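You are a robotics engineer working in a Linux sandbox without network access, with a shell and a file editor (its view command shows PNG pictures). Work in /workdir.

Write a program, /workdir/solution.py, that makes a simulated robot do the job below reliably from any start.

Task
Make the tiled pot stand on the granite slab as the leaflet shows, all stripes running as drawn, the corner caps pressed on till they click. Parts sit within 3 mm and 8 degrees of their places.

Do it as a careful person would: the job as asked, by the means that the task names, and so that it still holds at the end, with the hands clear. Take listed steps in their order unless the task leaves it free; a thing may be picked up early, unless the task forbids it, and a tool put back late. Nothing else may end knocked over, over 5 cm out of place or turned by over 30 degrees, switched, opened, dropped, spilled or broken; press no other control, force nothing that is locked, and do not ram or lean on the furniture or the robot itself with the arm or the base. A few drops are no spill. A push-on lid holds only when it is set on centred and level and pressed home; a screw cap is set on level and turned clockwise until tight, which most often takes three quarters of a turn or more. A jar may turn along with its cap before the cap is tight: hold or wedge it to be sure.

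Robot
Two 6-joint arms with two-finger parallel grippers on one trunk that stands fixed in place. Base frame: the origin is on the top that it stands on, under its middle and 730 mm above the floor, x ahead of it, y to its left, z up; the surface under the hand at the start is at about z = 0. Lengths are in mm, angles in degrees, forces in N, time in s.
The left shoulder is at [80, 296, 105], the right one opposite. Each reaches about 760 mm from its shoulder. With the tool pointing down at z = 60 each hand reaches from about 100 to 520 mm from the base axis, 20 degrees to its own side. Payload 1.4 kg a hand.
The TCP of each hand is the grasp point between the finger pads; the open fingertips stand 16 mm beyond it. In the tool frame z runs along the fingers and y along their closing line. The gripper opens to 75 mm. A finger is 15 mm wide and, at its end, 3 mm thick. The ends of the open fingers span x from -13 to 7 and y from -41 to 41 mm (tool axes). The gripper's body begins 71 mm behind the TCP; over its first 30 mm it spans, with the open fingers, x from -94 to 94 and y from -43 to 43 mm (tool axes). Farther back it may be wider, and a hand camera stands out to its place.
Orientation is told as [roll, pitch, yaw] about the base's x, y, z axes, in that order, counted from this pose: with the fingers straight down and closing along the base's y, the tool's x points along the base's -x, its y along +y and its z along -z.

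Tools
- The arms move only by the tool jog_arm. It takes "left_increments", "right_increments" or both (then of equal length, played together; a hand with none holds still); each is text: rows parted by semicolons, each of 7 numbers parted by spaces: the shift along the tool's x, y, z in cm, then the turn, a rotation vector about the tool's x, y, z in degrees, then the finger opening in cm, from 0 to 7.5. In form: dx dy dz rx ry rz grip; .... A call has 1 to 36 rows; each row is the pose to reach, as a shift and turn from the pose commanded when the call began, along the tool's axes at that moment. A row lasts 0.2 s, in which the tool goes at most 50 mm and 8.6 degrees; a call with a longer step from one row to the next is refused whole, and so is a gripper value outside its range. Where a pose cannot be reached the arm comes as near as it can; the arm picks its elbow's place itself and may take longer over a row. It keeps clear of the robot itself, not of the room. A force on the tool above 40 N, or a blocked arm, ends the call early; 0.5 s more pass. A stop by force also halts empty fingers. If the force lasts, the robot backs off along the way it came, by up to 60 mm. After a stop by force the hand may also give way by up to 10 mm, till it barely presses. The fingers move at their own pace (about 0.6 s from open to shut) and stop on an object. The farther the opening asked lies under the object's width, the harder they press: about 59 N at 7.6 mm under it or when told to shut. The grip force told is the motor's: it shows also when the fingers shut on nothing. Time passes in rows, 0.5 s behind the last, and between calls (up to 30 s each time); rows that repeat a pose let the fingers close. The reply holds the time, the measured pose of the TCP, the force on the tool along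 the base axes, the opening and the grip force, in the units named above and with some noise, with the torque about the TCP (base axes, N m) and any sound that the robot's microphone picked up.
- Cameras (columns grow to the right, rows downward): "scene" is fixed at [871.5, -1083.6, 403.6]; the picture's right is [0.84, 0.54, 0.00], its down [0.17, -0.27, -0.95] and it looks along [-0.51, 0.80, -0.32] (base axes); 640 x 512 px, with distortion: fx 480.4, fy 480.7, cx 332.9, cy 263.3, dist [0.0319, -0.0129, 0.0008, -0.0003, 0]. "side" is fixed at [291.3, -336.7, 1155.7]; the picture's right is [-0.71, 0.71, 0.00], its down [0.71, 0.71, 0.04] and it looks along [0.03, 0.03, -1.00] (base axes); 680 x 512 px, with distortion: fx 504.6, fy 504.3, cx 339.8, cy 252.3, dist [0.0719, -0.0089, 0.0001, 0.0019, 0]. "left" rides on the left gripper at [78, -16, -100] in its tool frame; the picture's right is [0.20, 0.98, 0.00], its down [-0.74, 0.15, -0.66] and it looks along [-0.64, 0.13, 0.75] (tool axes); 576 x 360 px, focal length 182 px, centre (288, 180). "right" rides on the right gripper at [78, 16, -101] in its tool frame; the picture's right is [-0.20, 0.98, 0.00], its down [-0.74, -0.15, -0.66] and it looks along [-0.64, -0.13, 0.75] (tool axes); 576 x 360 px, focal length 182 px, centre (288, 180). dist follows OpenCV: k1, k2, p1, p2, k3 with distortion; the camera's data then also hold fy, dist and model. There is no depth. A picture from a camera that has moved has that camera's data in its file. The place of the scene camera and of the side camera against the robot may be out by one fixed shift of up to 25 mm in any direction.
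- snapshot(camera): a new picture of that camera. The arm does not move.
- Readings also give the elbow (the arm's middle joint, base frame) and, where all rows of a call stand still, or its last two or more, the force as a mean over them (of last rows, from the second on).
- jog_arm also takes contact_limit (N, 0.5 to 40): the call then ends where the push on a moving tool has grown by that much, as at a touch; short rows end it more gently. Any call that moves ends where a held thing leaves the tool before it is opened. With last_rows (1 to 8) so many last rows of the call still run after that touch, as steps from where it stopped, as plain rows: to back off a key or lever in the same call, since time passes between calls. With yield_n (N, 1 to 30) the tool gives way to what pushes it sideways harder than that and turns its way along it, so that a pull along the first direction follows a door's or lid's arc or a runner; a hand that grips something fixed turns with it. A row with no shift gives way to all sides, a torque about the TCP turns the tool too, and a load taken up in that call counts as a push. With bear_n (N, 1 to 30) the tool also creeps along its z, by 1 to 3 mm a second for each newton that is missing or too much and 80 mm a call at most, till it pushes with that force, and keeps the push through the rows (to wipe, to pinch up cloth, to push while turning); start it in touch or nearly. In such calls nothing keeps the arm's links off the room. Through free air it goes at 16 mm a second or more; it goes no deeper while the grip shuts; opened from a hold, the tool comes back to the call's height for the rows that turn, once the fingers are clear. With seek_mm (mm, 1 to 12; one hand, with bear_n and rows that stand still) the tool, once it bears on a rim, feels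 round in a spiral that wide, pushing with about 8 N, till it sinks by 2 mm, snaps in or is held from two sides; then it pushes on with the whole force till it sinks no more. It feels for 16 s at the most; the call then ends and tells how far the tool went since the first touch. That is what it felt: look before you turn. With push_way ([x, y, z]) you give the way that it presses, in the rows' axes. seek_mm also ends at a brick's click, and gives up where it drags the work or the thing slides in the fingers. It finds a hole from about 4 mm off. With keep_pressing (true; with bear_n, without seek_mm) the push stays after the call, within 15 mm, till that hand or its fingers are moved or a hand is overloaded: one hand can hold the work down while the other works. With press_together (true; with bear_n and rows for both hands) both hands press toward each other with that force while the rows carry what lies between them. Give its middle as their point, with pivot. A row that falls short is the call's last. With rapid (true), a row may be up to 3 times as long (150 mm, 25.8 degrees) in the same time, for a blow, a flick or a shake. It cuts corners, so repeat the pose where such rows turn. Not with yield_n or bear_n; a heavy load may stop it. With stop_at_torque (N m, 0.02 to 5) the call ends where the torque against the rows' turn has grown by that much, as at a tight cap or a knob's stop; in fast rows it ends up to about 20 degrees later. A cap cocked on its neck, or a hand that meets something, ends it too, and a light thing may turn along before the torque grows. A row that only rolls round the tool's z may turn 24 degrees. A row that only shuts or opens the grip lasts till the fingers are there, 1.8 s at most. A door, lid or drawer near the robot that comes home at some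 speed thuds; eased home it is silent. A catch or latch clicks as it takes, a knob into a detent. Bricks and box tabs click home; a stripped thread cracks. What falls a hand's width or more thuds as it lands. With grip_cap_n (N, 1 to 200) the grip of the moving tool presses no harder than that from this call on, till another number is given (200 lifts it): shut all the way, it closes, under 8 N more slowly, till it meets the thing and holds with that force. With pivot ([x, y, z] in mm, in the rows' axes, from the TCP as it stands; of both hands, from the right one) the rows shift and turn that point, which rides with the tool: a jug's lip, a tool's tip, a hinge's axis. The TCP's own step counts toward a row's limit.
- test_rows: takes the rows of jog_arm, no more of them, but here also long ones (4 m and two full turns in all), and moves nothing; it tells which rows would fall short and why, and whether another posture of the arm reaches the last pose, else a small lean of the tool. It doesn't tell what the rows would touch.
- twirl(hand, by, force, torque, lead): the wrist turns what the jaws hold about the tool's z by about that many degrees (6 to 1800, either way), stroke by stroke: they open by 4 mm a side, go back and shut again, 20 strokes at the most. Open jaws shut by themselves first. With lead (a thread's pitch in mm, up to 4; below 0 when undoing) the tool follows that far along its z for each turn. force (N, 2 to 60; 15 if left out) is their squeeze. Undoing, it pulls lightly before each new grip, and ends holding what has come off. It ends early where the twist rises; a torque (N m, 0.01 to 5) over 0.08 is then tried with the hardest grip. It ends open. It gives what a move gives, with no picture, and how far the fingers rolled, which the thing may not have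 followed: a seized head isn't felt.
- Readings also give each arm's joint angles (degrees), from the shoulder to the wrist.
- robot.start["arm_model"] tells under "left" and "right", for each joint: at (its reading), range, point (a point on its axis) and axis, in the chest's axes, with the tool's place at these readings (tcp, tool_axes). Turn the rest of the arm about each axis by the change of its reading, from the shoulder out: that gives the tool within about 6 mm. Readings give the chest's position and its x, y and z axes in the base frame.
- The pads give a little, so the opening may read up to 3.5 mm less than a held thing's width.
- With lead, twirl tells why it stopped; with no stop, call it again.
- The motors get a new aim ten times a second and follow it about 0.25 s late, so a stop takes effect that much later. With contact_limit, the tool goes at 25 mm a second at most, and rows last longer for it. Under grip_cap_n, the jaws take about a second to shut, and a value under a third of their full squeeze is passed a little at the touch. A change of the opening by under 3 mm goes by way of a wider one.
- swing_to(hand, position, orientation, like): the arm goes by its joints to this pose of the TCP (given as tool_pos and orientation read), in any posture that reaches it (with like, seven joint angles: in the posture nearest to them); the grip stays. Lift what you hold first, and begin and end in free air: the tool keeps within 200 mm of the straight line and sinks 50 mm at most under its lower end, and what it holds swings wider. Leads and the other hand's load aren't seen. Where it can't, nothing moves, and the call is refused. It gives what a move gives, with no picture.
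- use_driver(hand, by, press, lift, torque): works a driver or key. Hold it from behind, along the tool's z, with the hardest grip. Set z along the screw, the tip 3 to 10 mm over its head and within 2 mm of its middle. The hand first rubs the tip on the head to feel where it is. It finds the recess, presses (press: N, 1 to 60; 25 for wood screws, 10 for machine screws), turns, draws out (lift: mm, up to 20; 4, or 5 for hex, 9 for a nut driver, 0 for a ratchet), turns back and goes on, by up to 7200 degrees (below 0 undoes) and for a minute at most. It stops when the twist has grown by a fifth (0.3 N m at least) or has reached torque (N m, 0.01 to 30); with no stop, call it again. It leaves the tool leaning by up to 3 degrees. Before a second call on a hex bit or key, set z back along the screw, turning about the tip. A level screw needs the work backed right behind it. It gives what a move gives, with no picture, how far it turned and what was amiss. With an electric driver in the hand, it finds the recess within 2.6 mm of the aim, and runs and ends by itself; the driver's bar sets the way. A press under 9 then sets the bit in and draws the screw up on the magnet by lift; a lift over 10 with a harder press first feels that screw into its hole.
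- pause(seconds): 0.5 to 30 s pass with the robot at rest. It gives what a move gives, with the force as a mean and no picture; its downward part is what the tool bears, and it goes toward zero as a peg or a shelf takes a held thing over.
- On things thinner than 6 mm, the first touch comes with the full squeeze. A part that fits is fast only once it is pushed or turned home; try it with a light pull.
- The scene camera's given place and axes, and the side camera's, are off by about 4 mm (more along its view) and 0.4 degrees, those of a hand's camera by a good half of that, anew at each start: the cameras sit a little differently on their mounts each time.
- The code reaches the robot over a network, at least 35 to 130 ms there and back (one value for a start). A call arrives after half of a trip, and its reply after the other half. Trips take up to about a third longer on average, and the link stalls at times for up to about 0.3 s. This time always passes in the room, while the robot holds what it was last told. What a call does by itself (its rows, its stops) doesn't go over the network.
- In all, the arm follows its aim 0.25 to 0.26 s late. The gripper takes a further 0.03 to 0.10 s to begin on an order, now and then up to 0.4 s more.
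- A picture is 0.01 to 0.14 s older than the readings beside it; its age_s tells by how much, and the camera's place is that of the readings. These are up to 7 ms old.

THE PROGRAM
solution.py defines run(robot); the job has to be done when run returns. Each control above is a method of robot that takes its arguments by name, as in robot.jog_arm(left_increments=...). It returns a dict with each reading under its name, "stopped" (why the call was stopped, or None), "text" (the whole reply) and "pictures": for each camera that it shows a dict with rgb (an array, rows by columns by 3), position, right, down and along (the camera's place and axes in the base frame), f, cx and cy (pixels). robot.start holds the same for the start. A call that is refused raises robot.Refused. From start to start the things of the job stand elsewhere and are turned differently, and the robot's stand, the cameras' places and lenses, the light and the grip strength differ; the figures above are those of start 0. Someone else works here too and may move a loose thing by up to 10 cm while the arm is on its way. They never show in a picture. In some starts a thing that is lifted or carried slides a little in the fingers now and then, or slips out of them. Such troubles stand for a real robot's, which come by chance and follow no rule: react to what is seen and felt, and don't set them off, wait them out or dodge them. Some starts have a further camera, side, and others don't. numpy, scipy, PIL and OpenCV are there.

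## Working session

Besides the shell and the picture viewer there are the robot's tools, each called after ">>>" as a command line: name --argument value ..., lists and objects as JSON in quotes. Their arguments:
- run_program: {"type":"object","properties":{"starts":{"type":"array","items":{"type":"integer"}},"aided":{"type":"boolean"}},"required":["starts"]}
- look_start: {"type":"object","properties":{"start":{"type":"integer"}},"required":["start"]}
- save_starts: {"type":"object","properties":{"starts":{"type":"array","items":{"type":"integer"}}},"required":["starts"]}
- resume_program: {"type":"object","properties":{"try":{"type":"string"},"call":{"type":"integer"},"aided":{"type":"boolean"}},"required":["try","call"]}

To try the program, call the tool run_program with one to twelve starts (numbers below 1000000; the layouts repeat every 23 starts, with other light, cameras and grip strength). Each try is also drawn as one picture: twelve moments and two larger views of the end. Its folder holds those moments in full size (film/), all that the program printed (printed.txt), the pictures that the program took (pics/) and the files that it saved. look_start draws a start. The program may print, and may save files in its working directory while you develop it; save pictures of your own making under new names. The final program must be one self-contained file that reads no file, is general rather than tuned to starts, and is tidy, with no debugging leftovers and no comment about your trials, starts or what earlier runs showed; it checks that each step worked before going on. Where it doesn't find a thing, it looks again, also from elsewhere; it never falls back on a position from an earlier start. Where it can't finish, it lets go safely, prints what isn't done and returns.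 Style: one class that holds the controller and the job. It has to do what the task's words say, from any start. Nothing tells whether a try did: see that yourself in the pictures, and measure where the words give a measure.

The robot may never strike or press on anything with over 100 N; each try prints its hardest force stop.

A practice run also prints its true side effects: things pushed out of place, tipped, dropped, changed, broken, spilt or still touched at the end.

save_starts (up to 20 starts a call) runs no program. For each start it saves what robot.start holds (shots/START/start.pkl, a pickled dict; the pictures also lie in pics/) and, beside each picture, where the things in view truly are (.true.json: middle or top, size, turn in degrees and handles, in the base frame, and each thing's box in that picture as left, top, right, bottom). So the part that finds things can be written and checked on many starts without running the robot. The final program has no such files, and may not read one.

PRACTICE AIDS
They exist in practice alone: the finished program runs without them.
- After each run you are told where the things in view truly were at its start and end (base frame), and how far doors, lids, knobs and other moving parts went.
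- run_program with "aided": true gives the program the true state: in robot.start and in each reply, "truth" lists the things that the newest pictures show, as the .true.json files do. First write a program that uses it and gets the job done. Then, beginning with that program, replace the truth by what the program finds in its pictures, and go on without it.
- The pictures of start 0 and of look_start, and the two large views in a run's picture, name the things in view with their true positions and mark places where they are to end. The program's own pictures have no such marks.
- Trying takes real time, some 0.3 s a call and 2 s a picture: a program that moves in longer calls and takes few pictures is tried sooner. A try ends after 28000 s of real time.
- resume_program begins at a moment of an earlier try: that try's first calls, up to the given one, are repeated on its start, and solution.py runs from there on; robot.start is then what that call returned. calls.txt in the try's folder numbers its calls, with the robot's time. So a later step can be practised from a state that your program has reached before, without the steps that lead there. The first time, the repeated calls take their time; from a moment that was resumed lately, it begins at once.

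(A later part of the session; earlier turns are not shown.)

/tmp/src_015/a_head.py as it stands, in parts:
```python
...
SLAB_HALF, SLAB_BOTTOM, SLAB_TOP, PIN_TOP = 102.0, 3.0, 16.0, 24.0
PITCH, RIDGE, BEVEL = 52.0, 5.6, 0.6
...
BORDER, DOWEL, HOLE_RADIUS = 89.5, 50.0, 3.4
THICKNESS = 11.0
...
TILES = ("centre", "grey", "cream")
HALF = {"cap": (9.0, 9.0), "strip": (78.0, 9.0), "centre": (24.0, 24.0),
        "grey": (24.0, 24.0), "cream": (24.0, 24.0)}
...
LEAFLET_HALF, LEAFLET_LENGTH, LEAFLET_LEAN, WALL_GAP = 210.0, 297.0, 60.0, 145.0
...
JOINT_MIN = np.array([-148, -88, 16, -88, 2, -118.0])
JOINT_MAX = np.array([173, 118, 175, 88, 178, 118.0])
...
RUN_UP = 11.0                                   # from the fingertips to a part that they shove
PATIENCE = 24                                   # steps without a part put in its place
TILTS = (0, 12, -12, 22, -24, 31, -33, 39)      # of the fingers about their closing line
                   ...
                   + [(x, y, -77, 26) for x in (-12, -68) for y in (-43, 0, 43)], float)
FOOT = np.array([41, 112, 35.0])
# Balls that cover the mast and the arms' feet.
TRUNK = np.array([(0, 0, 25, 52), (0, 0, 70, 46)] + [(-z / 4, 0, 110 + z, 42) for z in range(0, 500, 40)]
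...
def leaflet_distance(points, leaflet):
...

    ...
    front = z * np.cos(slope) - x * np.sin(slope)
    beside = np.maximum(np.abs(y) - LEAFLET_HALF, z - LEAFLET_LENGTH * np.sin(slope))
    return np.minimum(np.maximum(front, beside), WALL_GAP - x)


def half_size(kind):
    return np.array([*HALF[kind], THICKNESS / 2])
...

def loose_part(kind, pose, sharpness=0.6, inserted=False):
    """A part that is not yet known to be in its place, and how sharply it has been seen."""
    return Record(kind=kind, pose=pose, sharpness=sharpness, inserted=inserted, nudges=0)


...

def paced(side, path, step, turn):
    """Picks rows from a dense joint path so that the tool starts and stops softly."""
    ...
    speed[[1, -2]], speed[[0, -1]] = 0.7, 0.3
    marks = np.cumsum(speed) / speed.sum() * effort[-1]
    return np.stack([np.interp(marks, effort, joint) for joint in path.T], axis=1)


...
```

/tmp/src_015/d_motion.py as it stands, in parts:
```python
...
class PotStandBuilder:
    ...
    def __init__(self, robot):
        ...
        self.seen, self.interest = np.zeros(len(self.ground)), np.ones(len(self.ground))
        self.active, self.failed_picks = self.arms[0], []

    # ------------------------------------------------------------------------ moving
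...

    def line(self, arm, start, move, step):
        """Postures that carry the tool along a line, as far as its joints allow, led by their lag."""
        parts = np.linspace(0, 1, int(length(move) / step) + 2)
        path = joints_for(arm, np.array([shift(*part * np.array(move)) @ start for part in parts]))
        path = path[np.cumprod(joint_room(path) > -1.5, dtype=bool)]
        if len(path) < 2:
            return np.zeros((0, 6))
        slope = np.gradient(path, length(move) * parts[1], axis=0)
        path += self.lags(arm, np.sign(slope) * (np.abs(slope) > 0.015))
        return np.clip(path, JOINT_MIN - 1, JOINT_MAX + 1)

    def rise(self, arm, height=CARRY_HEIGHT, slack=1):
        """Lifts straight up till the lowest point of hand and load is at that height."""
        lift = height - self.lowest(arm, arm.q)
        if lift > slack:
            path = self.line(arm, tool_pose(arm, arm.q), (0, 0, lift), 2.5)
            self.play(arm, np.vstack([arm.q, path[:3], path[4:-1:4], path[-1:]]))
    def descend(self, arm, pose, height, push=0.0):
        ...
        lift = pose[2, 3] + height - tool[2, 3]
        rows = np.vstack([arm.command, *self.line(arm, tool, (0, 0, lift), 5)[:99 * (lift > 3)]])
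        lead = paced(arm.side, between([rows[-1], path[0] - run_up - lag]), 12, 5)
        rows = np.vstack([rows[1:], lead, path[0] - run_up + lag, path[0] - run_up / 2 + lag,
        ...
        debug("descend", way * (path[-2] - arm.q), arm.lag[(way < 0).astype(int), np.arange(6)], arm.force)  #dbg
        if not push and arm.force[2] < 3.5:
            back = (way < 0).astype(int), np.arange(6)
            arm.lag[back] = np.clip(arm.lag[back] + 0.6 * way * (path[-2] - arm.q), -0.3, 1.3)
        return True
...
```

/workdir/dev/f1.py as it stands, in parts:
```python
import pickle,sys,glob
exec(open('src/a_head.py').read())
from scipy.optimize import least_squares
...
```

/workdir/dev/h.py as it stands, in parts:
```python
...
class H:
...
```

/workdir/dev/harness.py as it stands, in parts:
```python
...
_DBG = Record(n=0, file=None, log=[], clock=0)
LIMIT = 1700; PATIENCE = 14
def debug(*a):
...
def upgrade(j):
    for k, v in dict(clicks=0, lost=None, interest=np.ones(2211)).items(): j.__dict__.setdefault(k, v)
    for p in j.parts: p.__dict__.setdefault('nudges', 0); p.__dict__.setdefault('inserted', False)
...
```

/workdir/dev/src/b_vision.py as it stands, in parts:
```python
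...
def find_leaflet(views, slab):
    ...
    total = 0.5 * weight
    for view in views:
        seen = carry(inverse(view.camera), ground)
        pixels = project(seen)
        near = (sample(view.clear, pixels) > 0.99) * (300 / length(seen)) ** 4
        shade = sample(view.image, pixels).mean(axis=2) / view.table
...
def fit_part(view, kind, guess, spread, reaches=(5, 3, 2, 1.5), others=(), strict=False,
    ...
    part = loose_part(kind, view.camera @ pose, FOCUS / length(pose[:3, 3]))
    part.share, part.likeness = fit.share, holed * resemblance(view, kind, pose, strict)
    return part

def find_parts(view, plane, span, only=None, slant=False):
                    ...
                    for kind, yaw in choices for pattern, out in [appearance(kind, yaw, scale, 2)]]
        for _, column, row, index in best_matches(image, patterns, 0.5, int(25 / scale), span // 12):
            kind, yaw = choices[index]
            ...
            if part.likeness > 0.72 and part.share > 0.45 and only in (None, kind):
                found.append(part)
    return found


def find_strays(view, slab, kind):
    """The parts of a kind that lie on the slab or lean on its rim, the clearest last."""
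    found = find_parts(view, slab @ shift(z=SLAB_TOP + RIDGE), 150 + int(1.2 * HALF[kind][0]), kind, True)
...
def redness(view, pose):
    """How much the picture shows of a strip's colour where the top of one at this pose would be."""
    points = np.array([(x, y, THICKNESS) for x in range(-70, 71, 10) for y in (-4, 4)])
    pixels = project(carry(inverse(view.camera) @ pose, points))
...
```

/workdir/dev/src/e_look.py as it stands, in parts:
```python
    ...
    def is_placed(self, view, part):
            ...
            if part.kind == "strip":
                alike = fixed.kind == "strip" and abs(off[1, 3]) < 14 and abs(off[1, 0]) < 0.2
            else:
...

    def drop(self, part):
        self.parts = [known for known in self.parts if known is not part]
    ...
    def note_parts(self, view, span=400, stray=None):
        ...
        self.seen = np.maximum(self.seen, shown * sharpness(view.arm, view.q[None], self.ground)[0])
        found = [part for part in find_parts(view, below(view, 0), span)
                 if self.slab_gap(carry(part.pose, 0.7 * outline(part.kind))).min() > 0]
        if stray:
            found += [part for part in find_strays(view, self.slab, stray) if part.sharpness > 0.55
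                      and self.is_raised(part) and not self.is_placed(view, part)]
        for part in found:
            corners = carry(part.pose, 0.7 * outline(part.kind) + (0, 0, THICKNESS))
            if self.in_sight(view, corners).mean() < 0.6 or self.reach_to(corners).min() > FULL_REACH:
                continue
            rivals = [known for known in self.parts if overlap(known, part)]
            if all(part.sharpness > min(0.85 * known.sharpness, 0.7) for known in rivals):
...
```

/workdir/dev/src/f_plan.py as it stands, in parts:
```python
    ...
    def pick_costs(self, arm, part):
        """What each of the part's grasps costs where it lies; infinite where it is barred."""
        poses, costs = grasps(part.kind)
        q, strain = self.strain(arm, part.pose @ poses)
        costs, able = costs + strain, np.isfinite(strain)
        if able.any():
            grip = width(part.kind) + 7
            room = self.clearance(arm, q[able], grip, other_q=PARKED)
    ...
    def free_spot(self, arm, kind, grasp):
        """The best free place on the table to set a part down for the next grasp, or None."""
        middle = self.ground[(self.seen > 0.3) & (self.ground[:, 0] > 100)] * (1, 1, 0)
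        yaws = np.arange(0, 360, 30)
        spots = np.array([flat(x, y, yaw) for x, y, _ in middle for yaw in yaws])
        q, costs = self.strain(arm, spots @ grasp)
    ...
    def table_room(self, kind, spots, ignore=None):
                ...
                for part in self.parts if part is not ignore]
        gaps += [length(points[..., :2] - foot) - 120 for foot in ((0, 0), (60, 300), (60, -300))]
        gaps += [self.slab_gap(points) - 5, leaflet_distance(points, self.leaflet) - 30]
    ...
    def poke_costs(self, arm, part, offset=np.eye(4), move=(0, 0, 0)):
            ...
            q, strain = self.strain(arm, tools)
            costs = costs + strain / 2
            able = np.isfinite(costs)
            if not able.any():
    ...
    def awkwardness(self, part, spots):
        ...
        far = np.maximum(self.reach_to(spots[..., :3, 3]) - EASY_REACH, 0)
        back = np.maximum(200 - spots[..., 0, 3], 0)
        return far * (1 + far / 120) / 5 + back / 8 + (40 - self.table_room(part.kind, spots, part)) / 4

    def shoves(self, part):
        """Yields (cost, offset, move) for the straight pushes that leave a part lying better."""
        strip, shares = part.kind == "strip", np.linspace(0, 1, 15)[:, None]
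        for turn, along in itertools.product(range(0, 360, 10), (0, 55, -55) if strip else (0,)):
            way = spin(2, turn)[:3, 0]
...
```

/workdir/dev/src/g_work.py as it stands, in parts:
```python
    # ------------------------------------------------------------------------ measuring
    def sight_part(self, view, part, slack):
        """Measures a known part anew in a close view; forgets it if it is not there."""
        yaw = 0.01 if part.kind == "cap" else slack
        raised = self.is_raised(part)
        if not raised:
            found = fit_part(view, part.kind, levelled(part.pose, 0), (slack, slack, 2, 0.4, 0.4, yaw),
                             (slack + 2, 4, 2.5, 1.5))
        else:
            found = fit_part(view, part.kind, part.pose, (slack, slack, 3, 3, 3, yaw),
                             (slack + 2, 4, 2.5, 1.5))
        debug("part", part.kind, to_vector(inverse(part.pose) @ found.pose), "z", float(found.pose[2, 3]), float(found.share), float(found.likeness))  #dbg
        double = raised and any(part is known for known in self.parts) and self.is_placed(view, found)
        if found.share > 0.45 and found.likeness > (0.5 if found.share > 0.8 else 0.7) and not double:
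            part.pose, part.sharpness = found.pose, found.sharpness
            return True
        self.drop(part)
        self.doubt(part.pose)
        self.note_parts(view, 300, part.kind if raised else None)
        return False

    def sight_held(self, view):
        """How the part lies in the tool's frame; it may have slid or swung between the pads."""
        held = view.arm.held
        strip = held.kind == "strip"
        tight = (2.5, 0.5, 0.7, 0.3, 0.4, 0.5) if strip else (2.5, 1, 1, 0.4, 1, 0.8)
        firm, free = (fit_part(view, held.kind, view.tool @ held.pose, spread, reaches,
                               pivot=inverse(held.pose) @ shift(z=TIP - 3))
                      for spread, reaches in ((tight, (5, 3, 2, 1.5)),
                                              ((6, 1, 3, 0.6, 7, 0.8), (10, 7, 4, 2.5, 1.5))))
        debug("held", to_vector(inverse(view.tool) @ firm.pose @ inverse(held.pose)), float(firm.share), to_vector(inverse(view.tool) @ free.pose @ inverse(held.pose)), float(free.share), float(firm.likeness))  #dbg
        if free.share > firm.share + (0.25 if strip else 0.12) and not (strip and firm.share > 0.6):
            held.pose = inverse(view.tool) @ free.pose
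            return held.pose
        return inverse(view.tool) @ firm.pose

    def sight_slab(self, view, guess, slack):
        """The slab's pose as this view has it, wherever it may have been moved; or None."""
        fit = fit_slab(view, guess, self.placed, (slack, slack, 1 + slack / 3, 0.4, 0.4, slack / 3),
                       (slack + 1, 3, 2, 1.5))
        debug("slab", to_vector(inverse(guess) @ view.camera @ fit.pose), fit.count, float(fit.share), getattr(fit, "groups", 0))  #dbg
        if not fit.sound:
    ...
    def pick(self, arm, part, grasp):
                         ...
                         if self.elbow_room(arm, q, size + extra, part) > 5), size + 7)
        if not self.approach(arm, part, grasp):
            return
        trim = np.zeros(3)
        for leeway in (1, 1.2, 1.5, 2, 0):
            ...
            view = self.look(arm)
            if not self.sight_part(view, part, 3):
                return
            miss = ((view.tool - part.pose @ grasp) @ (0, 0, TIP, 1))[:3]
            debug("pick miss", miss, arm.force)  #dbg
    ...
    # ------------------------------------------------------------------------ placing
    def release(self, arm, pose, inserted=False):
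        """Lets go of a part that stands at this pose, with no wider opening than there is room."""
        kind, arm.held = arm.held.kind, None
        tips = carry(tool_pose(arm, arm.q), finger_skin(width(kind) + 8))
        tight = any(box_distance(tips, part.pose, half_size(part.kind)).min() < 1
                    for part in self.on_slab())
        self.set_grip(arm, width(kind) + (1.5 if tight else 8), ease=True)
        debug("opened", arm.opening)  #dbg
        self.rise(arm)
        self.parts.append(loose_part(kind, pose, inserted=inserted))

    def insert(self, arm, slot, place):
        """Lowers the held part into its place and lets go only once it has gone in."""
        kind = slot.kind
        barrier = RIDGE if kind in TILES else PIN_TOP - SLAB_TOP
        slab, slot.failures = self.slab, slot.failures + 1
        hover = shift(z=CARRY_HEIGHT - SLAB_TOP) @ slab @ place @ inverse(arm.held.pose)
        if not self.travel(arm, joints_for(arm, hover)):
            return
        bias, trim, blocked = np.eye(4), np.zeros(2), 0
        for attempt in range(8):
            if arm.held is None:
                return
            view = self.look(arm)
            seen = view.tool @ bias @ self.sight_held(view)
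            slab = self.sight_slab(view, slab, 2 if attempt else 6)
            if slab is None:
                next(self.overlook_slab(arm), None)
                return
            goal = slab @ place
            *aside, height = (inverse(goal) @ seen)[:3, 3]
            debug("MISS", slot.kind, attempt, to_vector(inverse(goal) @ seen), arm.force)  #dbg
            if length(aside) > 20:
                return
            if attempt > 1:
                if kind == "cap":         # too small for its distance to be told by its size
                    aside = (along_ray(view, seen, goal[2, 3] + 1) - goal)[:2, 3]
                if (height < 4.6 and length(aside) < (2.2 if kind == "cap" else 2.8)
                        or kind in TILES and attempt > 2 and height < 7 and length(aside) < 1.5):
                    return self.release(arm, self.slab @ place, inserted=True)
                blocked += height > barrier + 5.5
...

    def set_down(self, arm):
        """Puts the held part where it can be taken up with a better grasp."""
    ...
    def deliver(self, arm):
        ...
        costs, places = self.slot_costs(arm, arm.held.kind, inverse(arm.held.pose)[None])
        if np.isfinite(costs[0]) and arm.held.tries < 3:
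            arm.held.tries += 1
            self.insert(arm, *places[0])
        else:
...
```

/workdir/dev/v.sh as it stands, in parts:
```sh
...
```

View /workdir/dev/a.png

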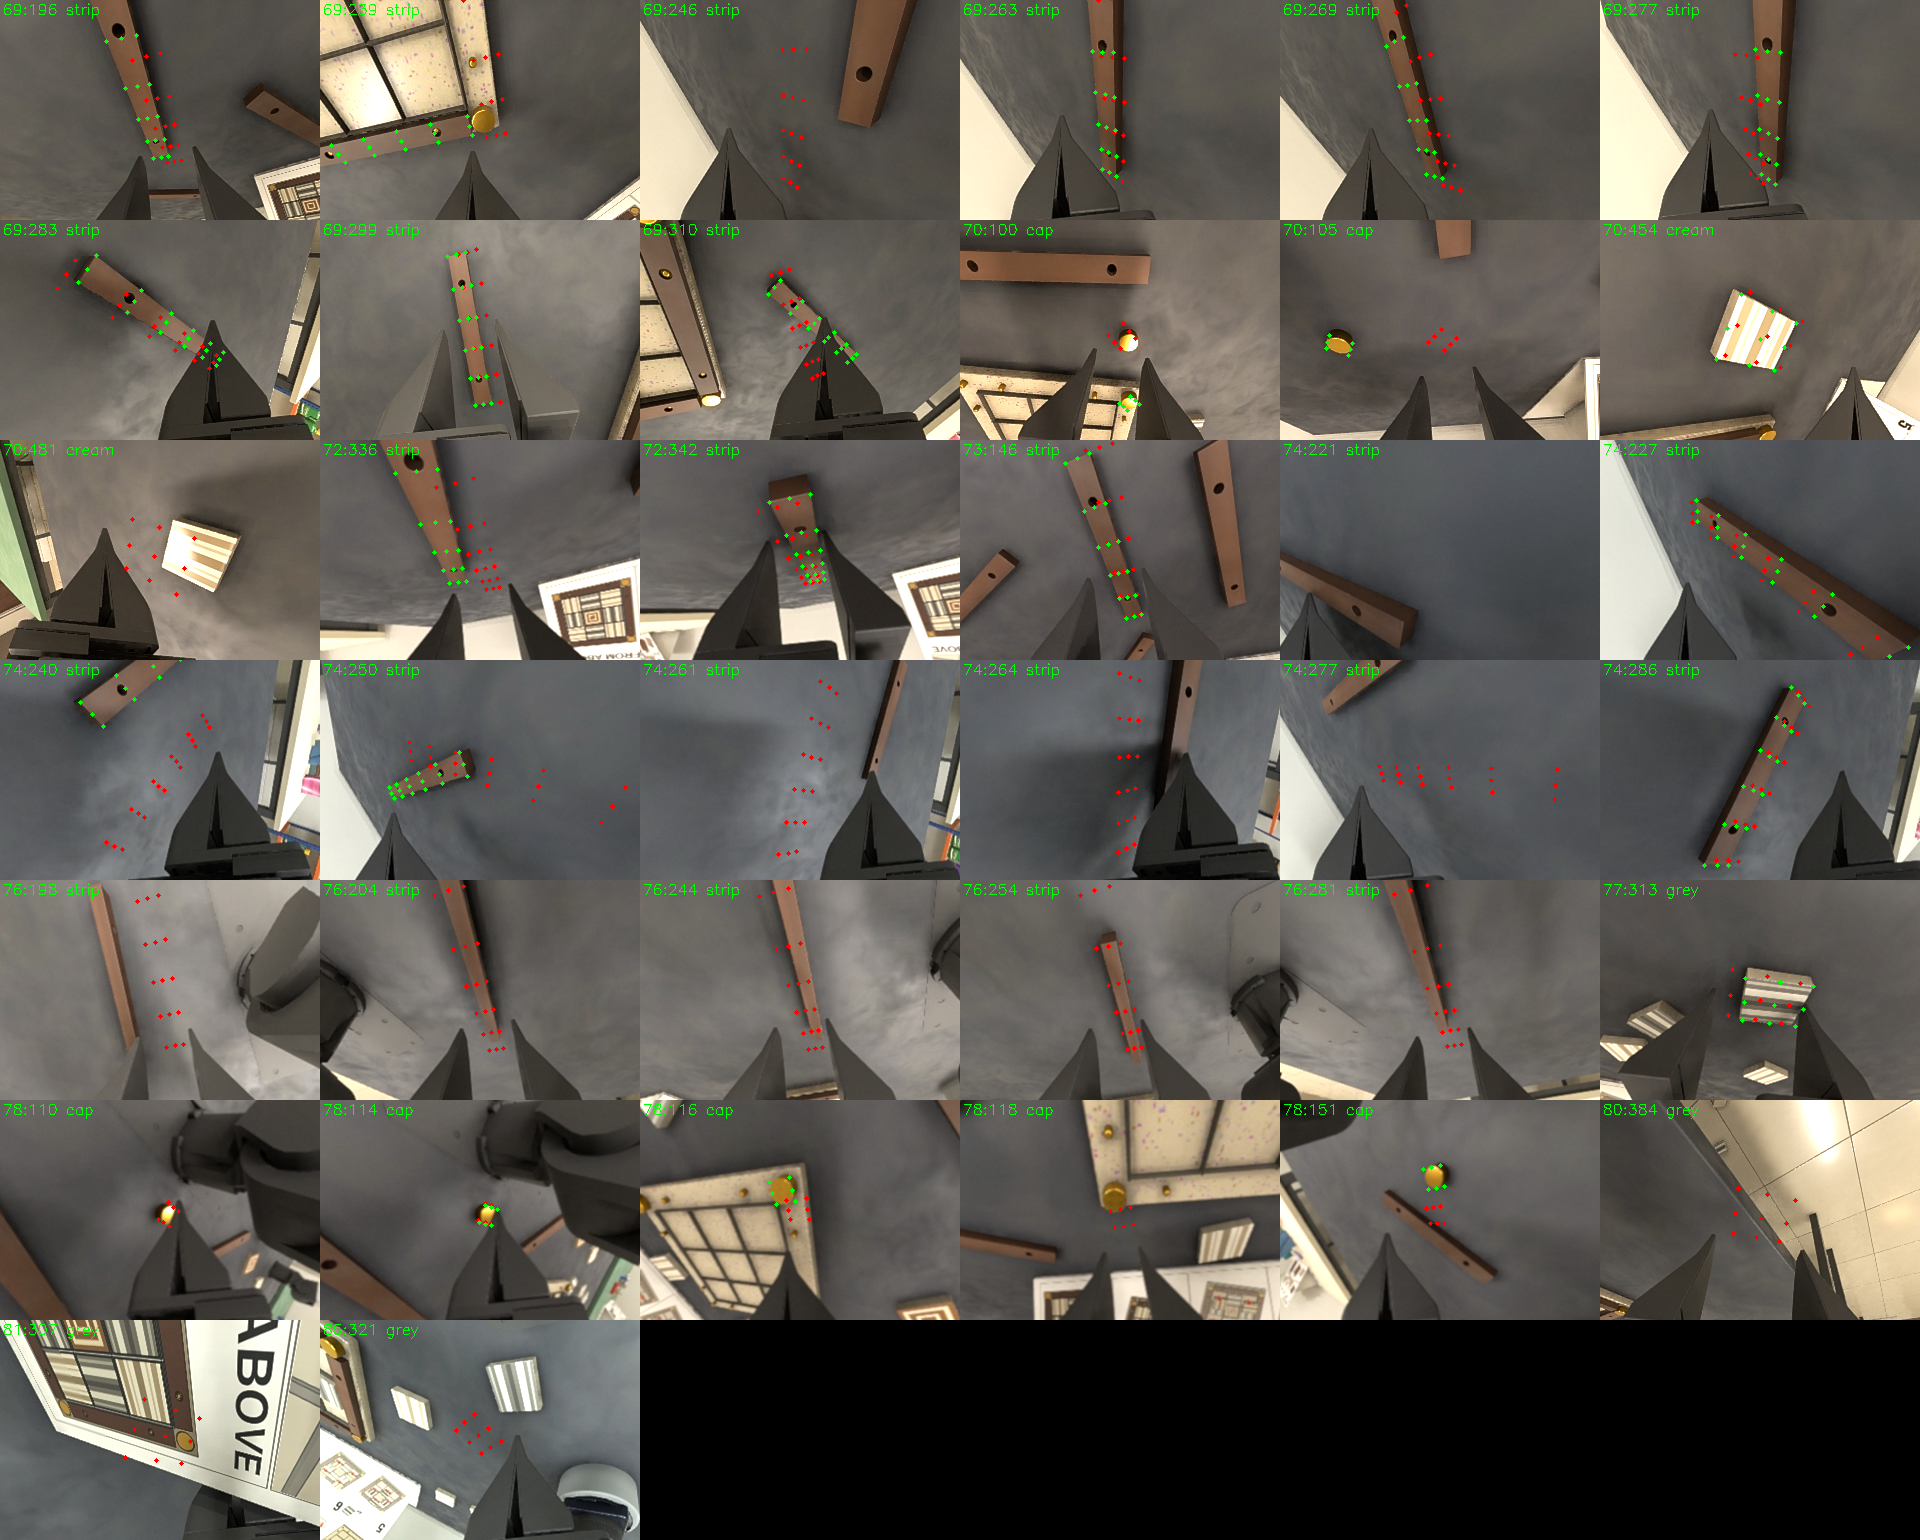

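```bash
cd /workdir/dev; grep -E "leaflet|slab moved" /workdir/runs/015_start81/debug.txt; ./v.sh 015_start81 296 312 'slab \[|closed|descend|held' | cut -c1-120; cat > t72.py <<'E'
from rp import *
ims=[]
def leaf(im,cam,L,f=project):
    s=np.radians(60);P=np.array([(0,-210,0),(0,210,0),(297*np.cos(s),210,297*np.sin(s)),(297*np.cos(s),-210,297*np.sin(s)),(0,-210,0)])
    for u in f(carry(inverse(cam)@L,between(P,30))): cv2.circle(im,tuple(np.round(u).astype(int)),2,(255,0,0),-1)
for j,i,v in at_calls(rundir('015_start81'),[12,14,16,24,26,301,307,310,312]):
    im=v.image.copy();leaf(im,v.camera,j.leaflet);cv2.putText(im,str(i),(2,14),0,.5,(0,255,0));ims.append(im)
save('a.png',mont(ims,3))
E
sed -i 's/at_calls(rundir(.015_start81.),\[.*\]):/at_calls(rundir("015_start81"),[66,68,137,140,296,299,301,303,305,307,309,310,311,312]):/' t72.py; python3 t72.py
```

```text
[24] slab moved 94.36
[24] leaflet 530.00 220.00 0.00 0.79 0.33
[31] slab moved 422.05
[56] leaflet 535.00 215.00 0.00 0.67 0.34
[297] MISS grey 1 [-0.15 -0.06 8. -0.33 0.28 -0.26] [0.3 0.2 -0.3]
[299] MISS grey 2 [0.08 0.32 2.08 0.3 0.09 -0.14] [-0.2 -1.3 5.5]
[300] opened 55.60
[302] JUDGE grey [-0.02 0. -0.29 -0.48 -0.4 -0.06] 1.00 0.98 True
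[302] shove grey right [589.3 -19.59] [-138.58 -51.95 0.] 35.00 [-28.93 -34.47 4.11]
[307] part grey [0.94 -1.32 5.81 0.1 0.14 -2.84] z 4.19 0.19 0.46
[310] search grey right 15.34 5
```

View /workdir/dev/a.png

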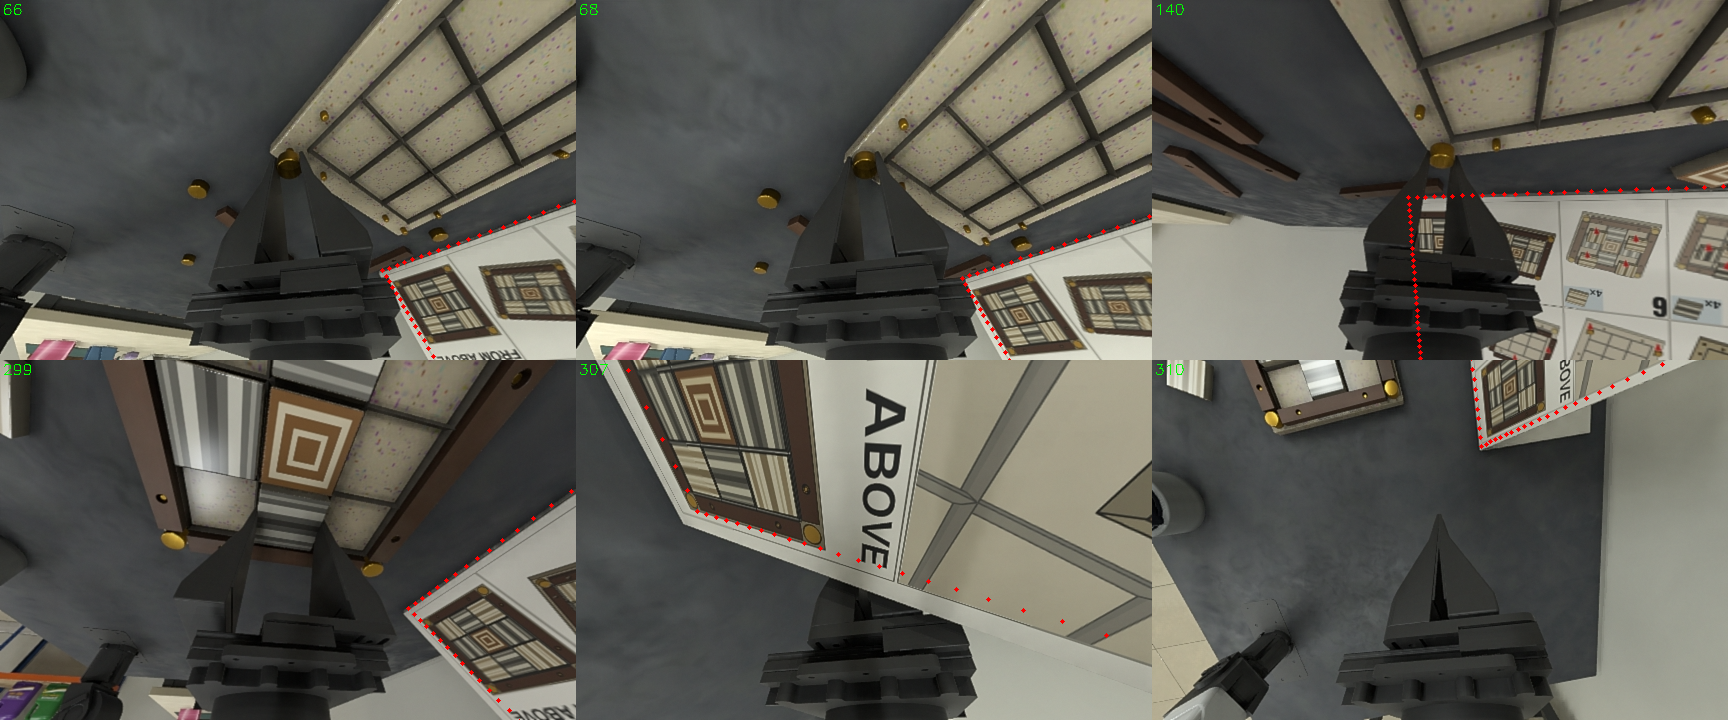

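```bash
cd /workdir/dev; python3 - <<'E'
from sub import *
sub('a_head.py',
 ('beside = np.maximum(np.abs(y) - LEAFLET_HALF, z','beside = np.maximum(np.abs(y) - LEAFLET_HALF - 12, z'),
 ('PATIENCE = 24 ','PATIENCE = 40 '),
 ('''def loose_part(kind, pose, sharpness=0.6, inserted=False):
    """A part that is not yet known to be in its place, and how sharply it has been seen."""
    return Record(kind=kind, pose=pose, sharpness=sharpness, inserted=inserted, nudges=0)
''','''def loose_part(kind, pose, sharpness=0.6, inserted=False, upright=False):
    """A part that is not yet known to be in its place, and how sharply it has been seen.

    An upright strip stands on its narrow side.
    """
    return Record(kind=kind, pose=pose, sharpness=sharpness, inserted=inserted, upright=upright,
                  nudges=0)
'''),
 ('''def half_size(kind):''','''def depth_in_hull(points, corners):
    """How far points lie inside the convex hull of the corners, as seen from above."""
    ways = spin(2, np.arange(0, 360, 5.0))[:, :2, 0].T
    return ((np.array(corners) @ ways).max(axis=0) - points[..., :2] @ ways).min(axis=-1)


def half_size(kind):'''),
 ('FOOT = np.array([41, 112, 35.0])','FOOT = np.array([41, 112, 35.0])\nFEET = ((0, 0), (60, 300), (60, -300))'))
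sub('b_vision.py',
 ('for _, column, row, index in best_matches(image, patterns, 0.5,','for score, column, row, index in best_matches(image, patterns, 0.5,'),
 ('''                found.append(part)
    return found
''','''                found.append(part)
            elif only == "strip" and not (slant or part.holed) and score > 0.7:
                found.append(loose_part(kind, guess, upright=True))
                found[-1].share, found[-1].likeness = score, 0  #dbg
    return found
'''),
 ('''    part.share, part.likeness = fit.share, holed * resemblance(view, kind, pose, strict)
''','''    part.share, part.holed = fit.share, holed
    part.likeness = holed * resemblance(view, kind, pose, strict)
'''),
 ('''    points = np.array([(x, y, THICKNESS) for x in range(-70''','''    _, beside, above = (inverse(pose) @ view.camera)[:3, 3]
    if abs(beside) > 1.2 * (above - THICKNESS):      # one on the table beyond would look the same
        return 0.0
    points = np.array([(x, y, THICKNESS) for x in range(-70'''))
cut('d_motion.py','    def line(','    def rise(','''    def line(self, arm, start, move, step):
        """Postures that carry the tool along a line, as far as its joints allow, led by their lag.

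        They lie step apart, and closer where a joint has far to go.
        """
        path = joints_for(arm, np.array([shift(*part) @ start for part in np.linspace(0, move, 41)]))
        path = path[np.cumprod(joint_room(path) > -1.5, dtype=bool)]
        if len(path) < 2:
            return np.zeros((0, 6))
        slope = np.gradient(path, length(move) / 40, axis=0)
        path += self.lags(arm, np.sign(slope) * (np.abs(slope) > 0.015))
        effort = np.cumsum(np.maximum(1 / step, np.abs(slope).max(axis=1) / 2)) * length(move) / 40
        path = resampled(path, effort, np.linspace(effort[0], effort[-1], int(effort[-1]) + 2))
        return np.clip(path, JOINT_MIN - 1, JOINT_MAX + 1)

''')
sub('a_head.py',('''    marks = np.cumsum(speed) / speed.sum() * effort[-1]
    return np.stack([np.interp(marks, effort, joint) for joint in path.T], axis=1)
''','''    return resampled(path, effort, np.cumsum(speed) / speed.sum() * effort[-1])
'''),('''def paced(side''','''def resampled(path, progress, marks):
    return np.stack([np.interp(marks, progress, joint) for joint in path.T], axis=1)


def paced(side'''))
sub('d_motion.py',
 ('''        if not push and arm.force[2] < 3.5:
            back = (way < 0).astype(int), np.arange(6)
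            arm.lag[back] = np.clip(arm.lag[back] + 0.6 * way''','''        if not push and arm.force[2] < 3.5 and (tool_pose(arm, arm.q) - pose)[2, 3] < 6:
            back = (way < 0).astype(int), np.arange(6)
            arm.lag[back] = np.clip(arm.lag[back] + 0.55 * way'''),
 ('''        rows = np.vstack([arm.command, *self.line(arm, tool, (0, 0, lift), 5)[:99 * (lift > 3)]])
''','''        rows = np.vstack([arm.command, *(self.line(arm, tool, (0, 0, lift), 5) if lift > 3 else ())])
'''),
 ('''        self.active, self.failed_picks = self.arms[0], []
''','''        self.footing = list(FEET)                 # places where there is known to be table
        self.active, self.failed_picks = self.arms[0], []
'''))
sub('e_look.py',
 ('''        for view in views:
            self.note_parts(view)

''','''        self.footing += [(self.leaflet @ shift(y=y))[:2, 3] for y in (-150, 150)]
        for view in views:
            self.note_parts(view)

'''),
 ('abs(off[1, 3]) < 14 and abs(off[1, 0]) < 0.2','abs(off[1, 0]) < 0.2 and all(abs(off[:2, 3]) < (130, 14))'),
 ('''        found = [part for part in find_parts(view, below(view, 0), span)
                 if self.slab_gap(carry(part.pose, 0.7 * outline(part.kind))).min() > 0]
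        if stray:
            found += [part for part in find_strays(view, self.slab, stray) if part.sharpness > 0.55
                      and self.is_raised(part) and not self.is_placed(view, part)]
        for part in found:
            corners = carry(part.pose, 0.7 * outline(part.kind) + (0, 0, THICKNESS))
            if self.in_sight(view, corners).mean() < 0.6 or self.reach_to(corners).min() > FULL_REACH:
                continue
''','''        found = [part for part in find_parts(view, below(view, 0), span) if self.is_off_slab(view, part)]
        if stray:
            found += [part for part in find_strays(view, self.slab, stray) if part.sharpness > 0.55
                      and self.is_raised(part) and not self.is_placed(view, part)]
        for part in found:
            corners = carry(part.pose, 0.7 * outline(part.kind) + (0, 0, THICKNESS))
            if self.in_sight(view, corners).mean() < 0.6 or self.reach_to(corners).min() > FULL_REACH:
                continue
'''),
 ('''    def drop(self, part):''','''    def is_off_slab(self, view, part):
        """Whether what a view shows as a part on the table is nothing that belongs to the slab."""
        return (self.slab_gap(carry(part.pose, 0.7 * outline(part.kind))).min() > 0
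                and not self.is_placed(view, part))

    def inland(self, points):
        """How far points lie inside the area that is known to be table."""
        lying = [part.pose[:2, 3] for part in self.parts if part.sharpness > 0.4]
        return depth_in_hull(points, self.footing + lying + [self.slab[:2, 3]])

    def drop(self, part):'''))
sub('f_plan.py',
 ('''middle = self.ground[(self.seen > 0.3) & (self.ground[:, 0] > 100)] * (1, 1, 0)''',
  '''middle = self.ground[(self.seen > 0.3) & (self.ground[:, 0] > 100) & (self.inland(self.ground) > 15)]'''),
 ('''spots = np.array([flat(x, y, yaw) for x, y, _ in middle for yaw in yaws])''','''spots = np.reshape([flat(x, y, yaw) for x, y, _ in middle for yaw in yaws], (-1, 4, 4))'''),
 ('for foot in ((0, 0), (60, 300), (60, -300))]','for foot in FEET]'),
 ('''        poses, costs = grasps(part.kind)
        q, strain = self.strain(arm, part.pose @ poses)
        costs, able = costs + strain, np.isfinite(strain)
''','''        poses, costs = grasps(part.kind)
        q, strain = self.strain(arm, part.pose @ poses)
        costs = costs + strain + (np.inf if part.upright else 0)
        able = np.isfinite(costs)
'''),
 ('''            costs = costs + strain / 2
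''','''            costs = costs + strain / 2 + np.nan_to_num(np.maximum(48 - q[:, 2], 0)) / 2.5
'''),
 ('''        back = np.maximum(200 - spots[..., 0, 3], 0)
''','''        back = np.maximum(200 - spots[..., 0, 3], 0) + 4 * np.maximum(-self.inland(spots[..., :3, 3]), 0)
'''),
 ('''        strip, shares = part.kind == "strip", np.linspace(0, 1, 15)[:, None]
''','''        if part.upright:                               # a drag across its top tips it over
            for move in np.outer((28, -28), part.pose[:3, 1]):
                cost = self.awkwardness(part, (shift(*move) @ part.pose)[None])[0]
                yield cost - 100, shift(z=width(part.kind) - THICKNESS), move
            return
        strip, shares = part.kind == "strip", np.linspace(0, 1, 15)[:, None]
'''))
cut('g_work.py','    def sight_part(','    def sight_slab(','''    def sight_part(self, view, part, slack):
        """Measures a known part anew in a close view; tells whether it still lies about there."""
        kind, raised = part.kind, self.is_raised(part)
        spread = (slack, slack, *((3, 3, 3) if raised else (2, 0.4, 0.4)), 0.01 if kind == "cap" else slack)
        guess = part.pose if raised else levelled(part.pose, 0)
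        found = fit_part(view, kind, guess, spread, (slack + 2, 4, 2.5, 1.5))
        debug("part", part.kind, to_vector(inverse(part.pose) @ found.pose), "z", float(found.pose[2, 3]), float(found.share), float(found.likeness))  #dbg
        double = raised and any(part is known for known in self.parts) and self.is_placed(view, found)
        if found.share < 0.45 or found.likeness < (0.5 if found.share > 0.8 else 0.7) or double:
            found = None if raised else self.find_near(view, part)
        if found is None:
            self.drop(part)
            self.doubt(part.pose)
            self.note_parts(view, 300, kind if raised else None)
            return False
        moved = length((found.pose - part.pose)[:2, 3])
        found.pose = max(found.pose @ symmetries(kind), key=lambda pose: pose[:3, 0] @ guess[:3, 0])
        part.pose, part.sharpness, part.upright = found.pose, found.sharpness, found.upright
        return moved < 25

    def find_near(self, view, part):
        """The part as a view shows it on the table some way from its known place, or None."""
        others = [known for known in self.parts if known is not part]
        found = find_parts(view, levelled(part.pose, 0), 100 + int(1.2 * HALF[part.kind][0]), part.kind)
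        found = [one for one in found if self.is_off_slab(view, one)
                 and leaflet_distance(one.pose[None, :3, 3], self.leaflet)[0] > 0
                 and not any(overlap(one, known) for known in others)]
        debug("near", [(one.pose[:2, 3], one.upright, float(one.share)) for one in found])  #dbg
        return min(found, key=lambda one: length((one.pose - part.pose)[:2, 3]), default=None)

    def sight_held(self, view):
        """How the part lies in the tool's frame; it may have slid or swung between the pads."""
        held = view.arm.held
        tight = (2.5, 0.5, 0.7, 0.3, 0.4, 0.5) if held.kind == "strip" else (2.5, 1, 1, 0.4, 1, 0.8)
        firm, free = (fit_part(view, held.kind, view.tool @ held.pose, spread, reaches,
                               pivot=inverse(held.pose) @ shift(z=TIP - 3))
                      for spread, reaches in ((tight, (5, 3, 2, 1.5)),
                                              ((6, 1, 3, 0.6, 7, 0.8), (10, 7, 4, 2.5, 1.5))))
        debug("held", to_vector(inverse(view.tool) @ firm.pose @ inverse(held.pose)), float(firm.share), to_vector(inverse(view.tool) @ free.pose @ inverse(held.pose)), float(free.share), float(firm.likeness))  #dbg
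        poor, gain = {"cap": (0.45, 0.35), "strip": (0.6, 0.25)}.get(held.kind, (1, 0.12))
        if firm.share < poor and free.share > firm.share + gain:
            held.pose = inverse(view.tool) @ free.pose
            return held.pose
        return inverse(view.tool) @ firm.pose

''')
sub('g_work.py',
 ('''        if not self.approach(arm, part, grasp):
            return
''','''        if not self.approach(arm, part, grasp) or part.upright:
            return
'''),
 ('''            if not self.sight_part(view, part, 3):
                return
''','''            if not self.sight_part(view, part, 3) or part.upright:
                return
'''),
 ('''        self.drop(part)
        off = to_vector(inverse(tool_pose(arm, arm.q)) @ part.pose @ grasp)
        arm.held = Record(kind=part.kind, tries=0,    # the pads centre and square the part
                          pose=from_vector(off * (1, 0, 1, 0, 1, 0)) @ inverse(grasp))
''','''        self.drop(part)
        self.footing.append(part.pose[:2, 3])
        off = to_vector(inverse(tool_pose(arm, arm.q)) @ part.pose @ grasp)
        off[1::2] = 0                                  # the pads centre and square the part
        tries = 2 if not self.is_raised(part) else 0 if part.kind == "cap" else 1
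        arm.held = Record(kind=part.kind, pose=from_vector(off) @ inverse(grasp), tries=tries)
'''),
 ('''        if np.isfinite(costs[0]) and arm.held.tries < 3:
            arm.held.tries += 1
''','''        if np.isfinite(costs[0]) and arm.held.tries:
            arm.held.tries -= 1
'''))
cut('g_work.py','    def release(','    def set_down(','''    def release(self, arm, pose, inserted=False):
        """Lets go of a part that stands at this pose.

        Fingers that opened deep in a joint would lever the neighbours out, so they first
        draw the part up a little.
        """
        kind, tool, arm.held = arm.held.kind, tool_pose(arm, arm.q), None
        tips = carry(tool, finger_skin(width(kind) + 8))
        if any(box_distance(tips, part.pose, half_size(part.kind)).min() < 1 for part in self.on_slab()):
            for posture in self.line(arm, tool, (0, 0, 9), 1.5):
                if (tool_pose(arm, arm.q) - tool)[2, 3] < 2.7:
                    self.play(arm, posture[None])
            debug("drawn", (tool_pose(arm, arm.q) - tool)[:3, 3], arm.opening)  #dbg
            self.set_grip(arm, arm.opening + 3.3)
        else:
            self.set_grip(arm, width(kind) + 8, ease=True)
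        debug("opened", arm.opening, (tool_pose(arm, arm.q) - tool)[:3, 3])  #dbg
        self.rise(arm)
        self.parts.append(loose_part(kind, pose, inserted=inserted))

    def has_entered(self, view, kind, seen, goal, misses):
        """Whether the held part, seen at this pose, has gone down over its pins or between its ribs."""
        off = to_vector(inverse(goal) @ seen)
        aside, height = length(off[:2]), off[2]
        if kind == "cap":                 # too small for its distance to be told by its size
            aside = min(aside, length((along_ray(view, seen, goal[2, 3] + 1) - goal)[:2, 3]))
            return self.clicks > self.count("cap") or height < 4.6 and aside < 2.8
        if kind == "strip":               # a fingertip may meet the rib before the strip is down
            perched = height + DOWEL * abs(np.radians(off[4])) < 6.3 and aside < 2.3
        else:
            perched = misses > 0 and height < 7 and aside < 1.5
        return perched or height < 4.6 and aside < 2.8

    def insert(self, arm, slot, place):
        """Lines the held part up over its place, lowers it and lets go only once it has gone in."""
        kind = slot.kind
        barrier = RIDGE if kind in TILES else PIN_TOP - SLAB_TOP
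        slab, slot.failures = self.slab, slot.failures + 1
        hover = shift(z=CARRY_HEIGHT - SLAB_TOP) @ slab @ place @ inverse(arm.held.pose)
        if not self.travel(arm, joints_for(arm, hover)):
            return
        stage, bias, misses, blocked = "carried", np.eye(4), 0, 0
        for _ in range(10):
            if arm.held is None:
                return
            view = self.look(arm)
            seen = view.tool @ bias @ self.sight_held(view)
            slab = self.sight_slab(view, slab, 6 if stage == "carried" else 2)
            if slab is None:
                next(self.overlook_slab(arm), None)
                return
            goal = slab @ place
            *aside, height = (inverse(goal) @ seen)[:3, 3]
            debug("MISS", slot.kind, ("carried", "lined up", "pressed").index(stage), to_vector(inverse(goal) @ seen), arm.force)  #dbg
            if stage == "pressed":
                if self.has_entered(view, kind, seen, goal, misses):
                    return self.release(arm, self.slab @ place, inserted=True)
                misses, blocked = misses + 1, blocked + (height > barrier + 5.5)
                if kind == "cap" and 4.6 <= height < 11:
                    true = along_ray(view, seen, goal[2, 3] + barrier)     # it rests on the stud
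                    if length((true - seen)[:3, 3]) < 4:
                        bias, seen = inverse(view.tool) @ true @ inverse(seen) @ view.tool @ bias, true
            if length(aside) > 20 or blocked > 1 or misses > 3:
                return
            tool = goal @ inverse(seen) @ view.tool
            if stage == "pressed" and kind == "cap" and misses == 2 and 4.6 <= height < 11:
                down = -inverse(tool)[:3, 2]
                self.play(arm, np.array([arm.q] * 3), bear_n=6, seek_mm=3, push_way=down.tolist())
            elif stage == "lined up" and length(aside) < 4:
                self.descend(arm, tool, barrier + 10, push=4)
                stage = "pressed"
            else:
                self.descend(arm, shift(z=barrier + 4) @ tool, 9)
                stage = "lined up"

''')
E
sed -i 's/LIMIT = 1700; PATIENCE = 14/LIMIT = 2000; PATIENCE = 24/; s/interest=np.ones(2211))/interest=np.ones(2211), footing=list(FEET))/; s/p.__dict__.setdefault(.inserted., False)/p.__dict__.setdefault("inserted", False); p.__dict__.setdefault("upright", False)/' harness.py
./build.sh; cat > t73.py <<'E'
from rp import *
ims=[];n=0
for s in STARTS:
    for r in recs(s,'part'):
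        j=mkjob(r);j.drop=lambda p:0;j.doubt=lambda p:0;j.note_parts=lambda *a:0
        j.parts=[p for p in j.parts if not (p.kind==r.part.kind and np.allclose(p.pose,r.part.pose))]
        before=r.part.pose.copy();ok=j.sight_part(r.view,r.part,r.slack);n+=1
        if not r.ok or not ok or not np.allclose(r.after,r.part.pose,atol=.01): print(s,r.call,r.part.kind,r.ok,ok,to_vector(inverse(before)@r.part.pose).round(0),getattr(r.part,'upright',''))
    for r in recs(s,'judge'):
        j=mkjob(r);new=j.judge(r.view,r.slab,r.kind,r.place,r.inserted).seated
        if new!=r.seated: print('judge',s,r.call,r.kind,r.seated,new)
print(n)
E
python3 t73.py
```

```text
2078 ../solution.py
69 196 strip False True [-11. -13.  -3.  -0.  -1.  -1.] False
69 239 strip False False [ 0.  0.  0.  0. -0.  0.] 
69 246 strip False False [-86.  39.  -1.   0.  -0.   2.] False
69 263 strip False True [-3. -7.  1.  0. -0.  0.] False
69 269 strip False True [-16. -13.   6.  -0.   0.   0.] False
69 277 strip False True [-1. 11. -6.  0. -0. -0.] False
69 283 strip False True [-6. -7.  2. -0. -0. -0.] False
69 299 strip False True [  0. -10.   1.  -0.   0.   0.] False
69 310 strip False True [ -4. -24.  -1.   0.   0.  26.] False
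70 100 cap False False [ 0. -0.  0.  0.  0.  0.] 
70 105 cap False False [-70. -59.  -1.  -0.   0.   3.] False
70 128 cap False False [0. 0. 0. 0. 0. 0.] 
70 136 cap False False [0. 0. 0. 0. 0. 0.] 
70 454 cream False True [-4.  5.  1.  0.  0. -0.] False
70 481 cream False False [ 0.  0.  0.  0. -0.  0.] 
72 336 strip False False [-41. -22.   0.  -0.  -0.  -9.] False
72 342 strip False True [-4.  7. -0.  0.  0.  0.] False
judge 72 720 strip True False
73 146 strip False True [-2.  7. -1.  0.  0.  6.] False
74 221 strip False False [-0. -0.  0. -0. -0.  0.] 
74 227 strip False True [-8. -4. -1.  0. -0.  0.] False
74 240 strip False False [-67. -77.   2.  -0.  -0.  -3.] False
74 250 strip False False [-76. -35.   1.   0.  -0.  28.] False
74 261 strip False False [ 87. -96.   0.   0.  -0.   1.] False
74 264 strip False False [ 0.  0. -0. -0.  0.  0.] 
74 277 strip False False [ 81. -93.   2.  -0.  -0.   5.] False
74 286 strip False True [-3.  8.  2. -0. -0.  0.] False
76 198 strip False False [ -7. -43.   3.   0.   0.   0.] True
76 204 strip False True [10. -4.  2.  0.  0.  0.] True
76 244 strip False True [-11.   7.   2.  -0.  -0.   0.] True
76 254 strip False False [ 0.  0.  0.  0. -0. -0.] 
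76 281 strip False False [0. 0. 0. 0. 0. 0.] 
76 325 strip False False [ 0. -0.  0. -0. -0. -0.] 
76 327 strip False False [ 0.  0.  0. -0.  0.  0.] 
76 329 strip False False [ 0.  0.  0.  0. -0. -0.] 
77 313 grey False True [11. -2.  1.  0.  0.  4.] False
78 110 cap False False [-0.  0.  0.  0. -0.  0.] 
78 114 cap False True [ 2.  3. -1.  0. -0.  0.] False
78 116 cap False False [ 0.  0.  0.  0. -0. -0.] 
78 118 cap False False [ 0.  0.  0. -0.  0. -0.] 
78 151 cap False False [-37.  10.   1.   0.   0.  -0.] False
80 384 grey False False [-0. -0.  0.  0.  0. -0.] 
80 434 grey False True [-6. -2.  3. -2.  2.  2.] False
80 436 grey False False [ 0.  0.  0. -0.  0.  0.] 
80 438 grey False False [-0.  0.  0.  0.  0.  0.] 
80 442 grey False False [ 0.  0. -0.  0. -0. -0.] 
80 445 grey False False [ 0. -0.  0. -0.  0.  0.] 
80 447 grey False False [-0.  0. -0. -0. -0. -0.] 
80 449 grey False False [ 0. -0. -0.  0. -0. -0.] 
81 307 grey False False [-0.  0.  0.  0. -0. -0.] 
judge 81 401 grey False True
85 321 grey False False [-15.  90.   1.  -0.   0. -30.] False
572
```

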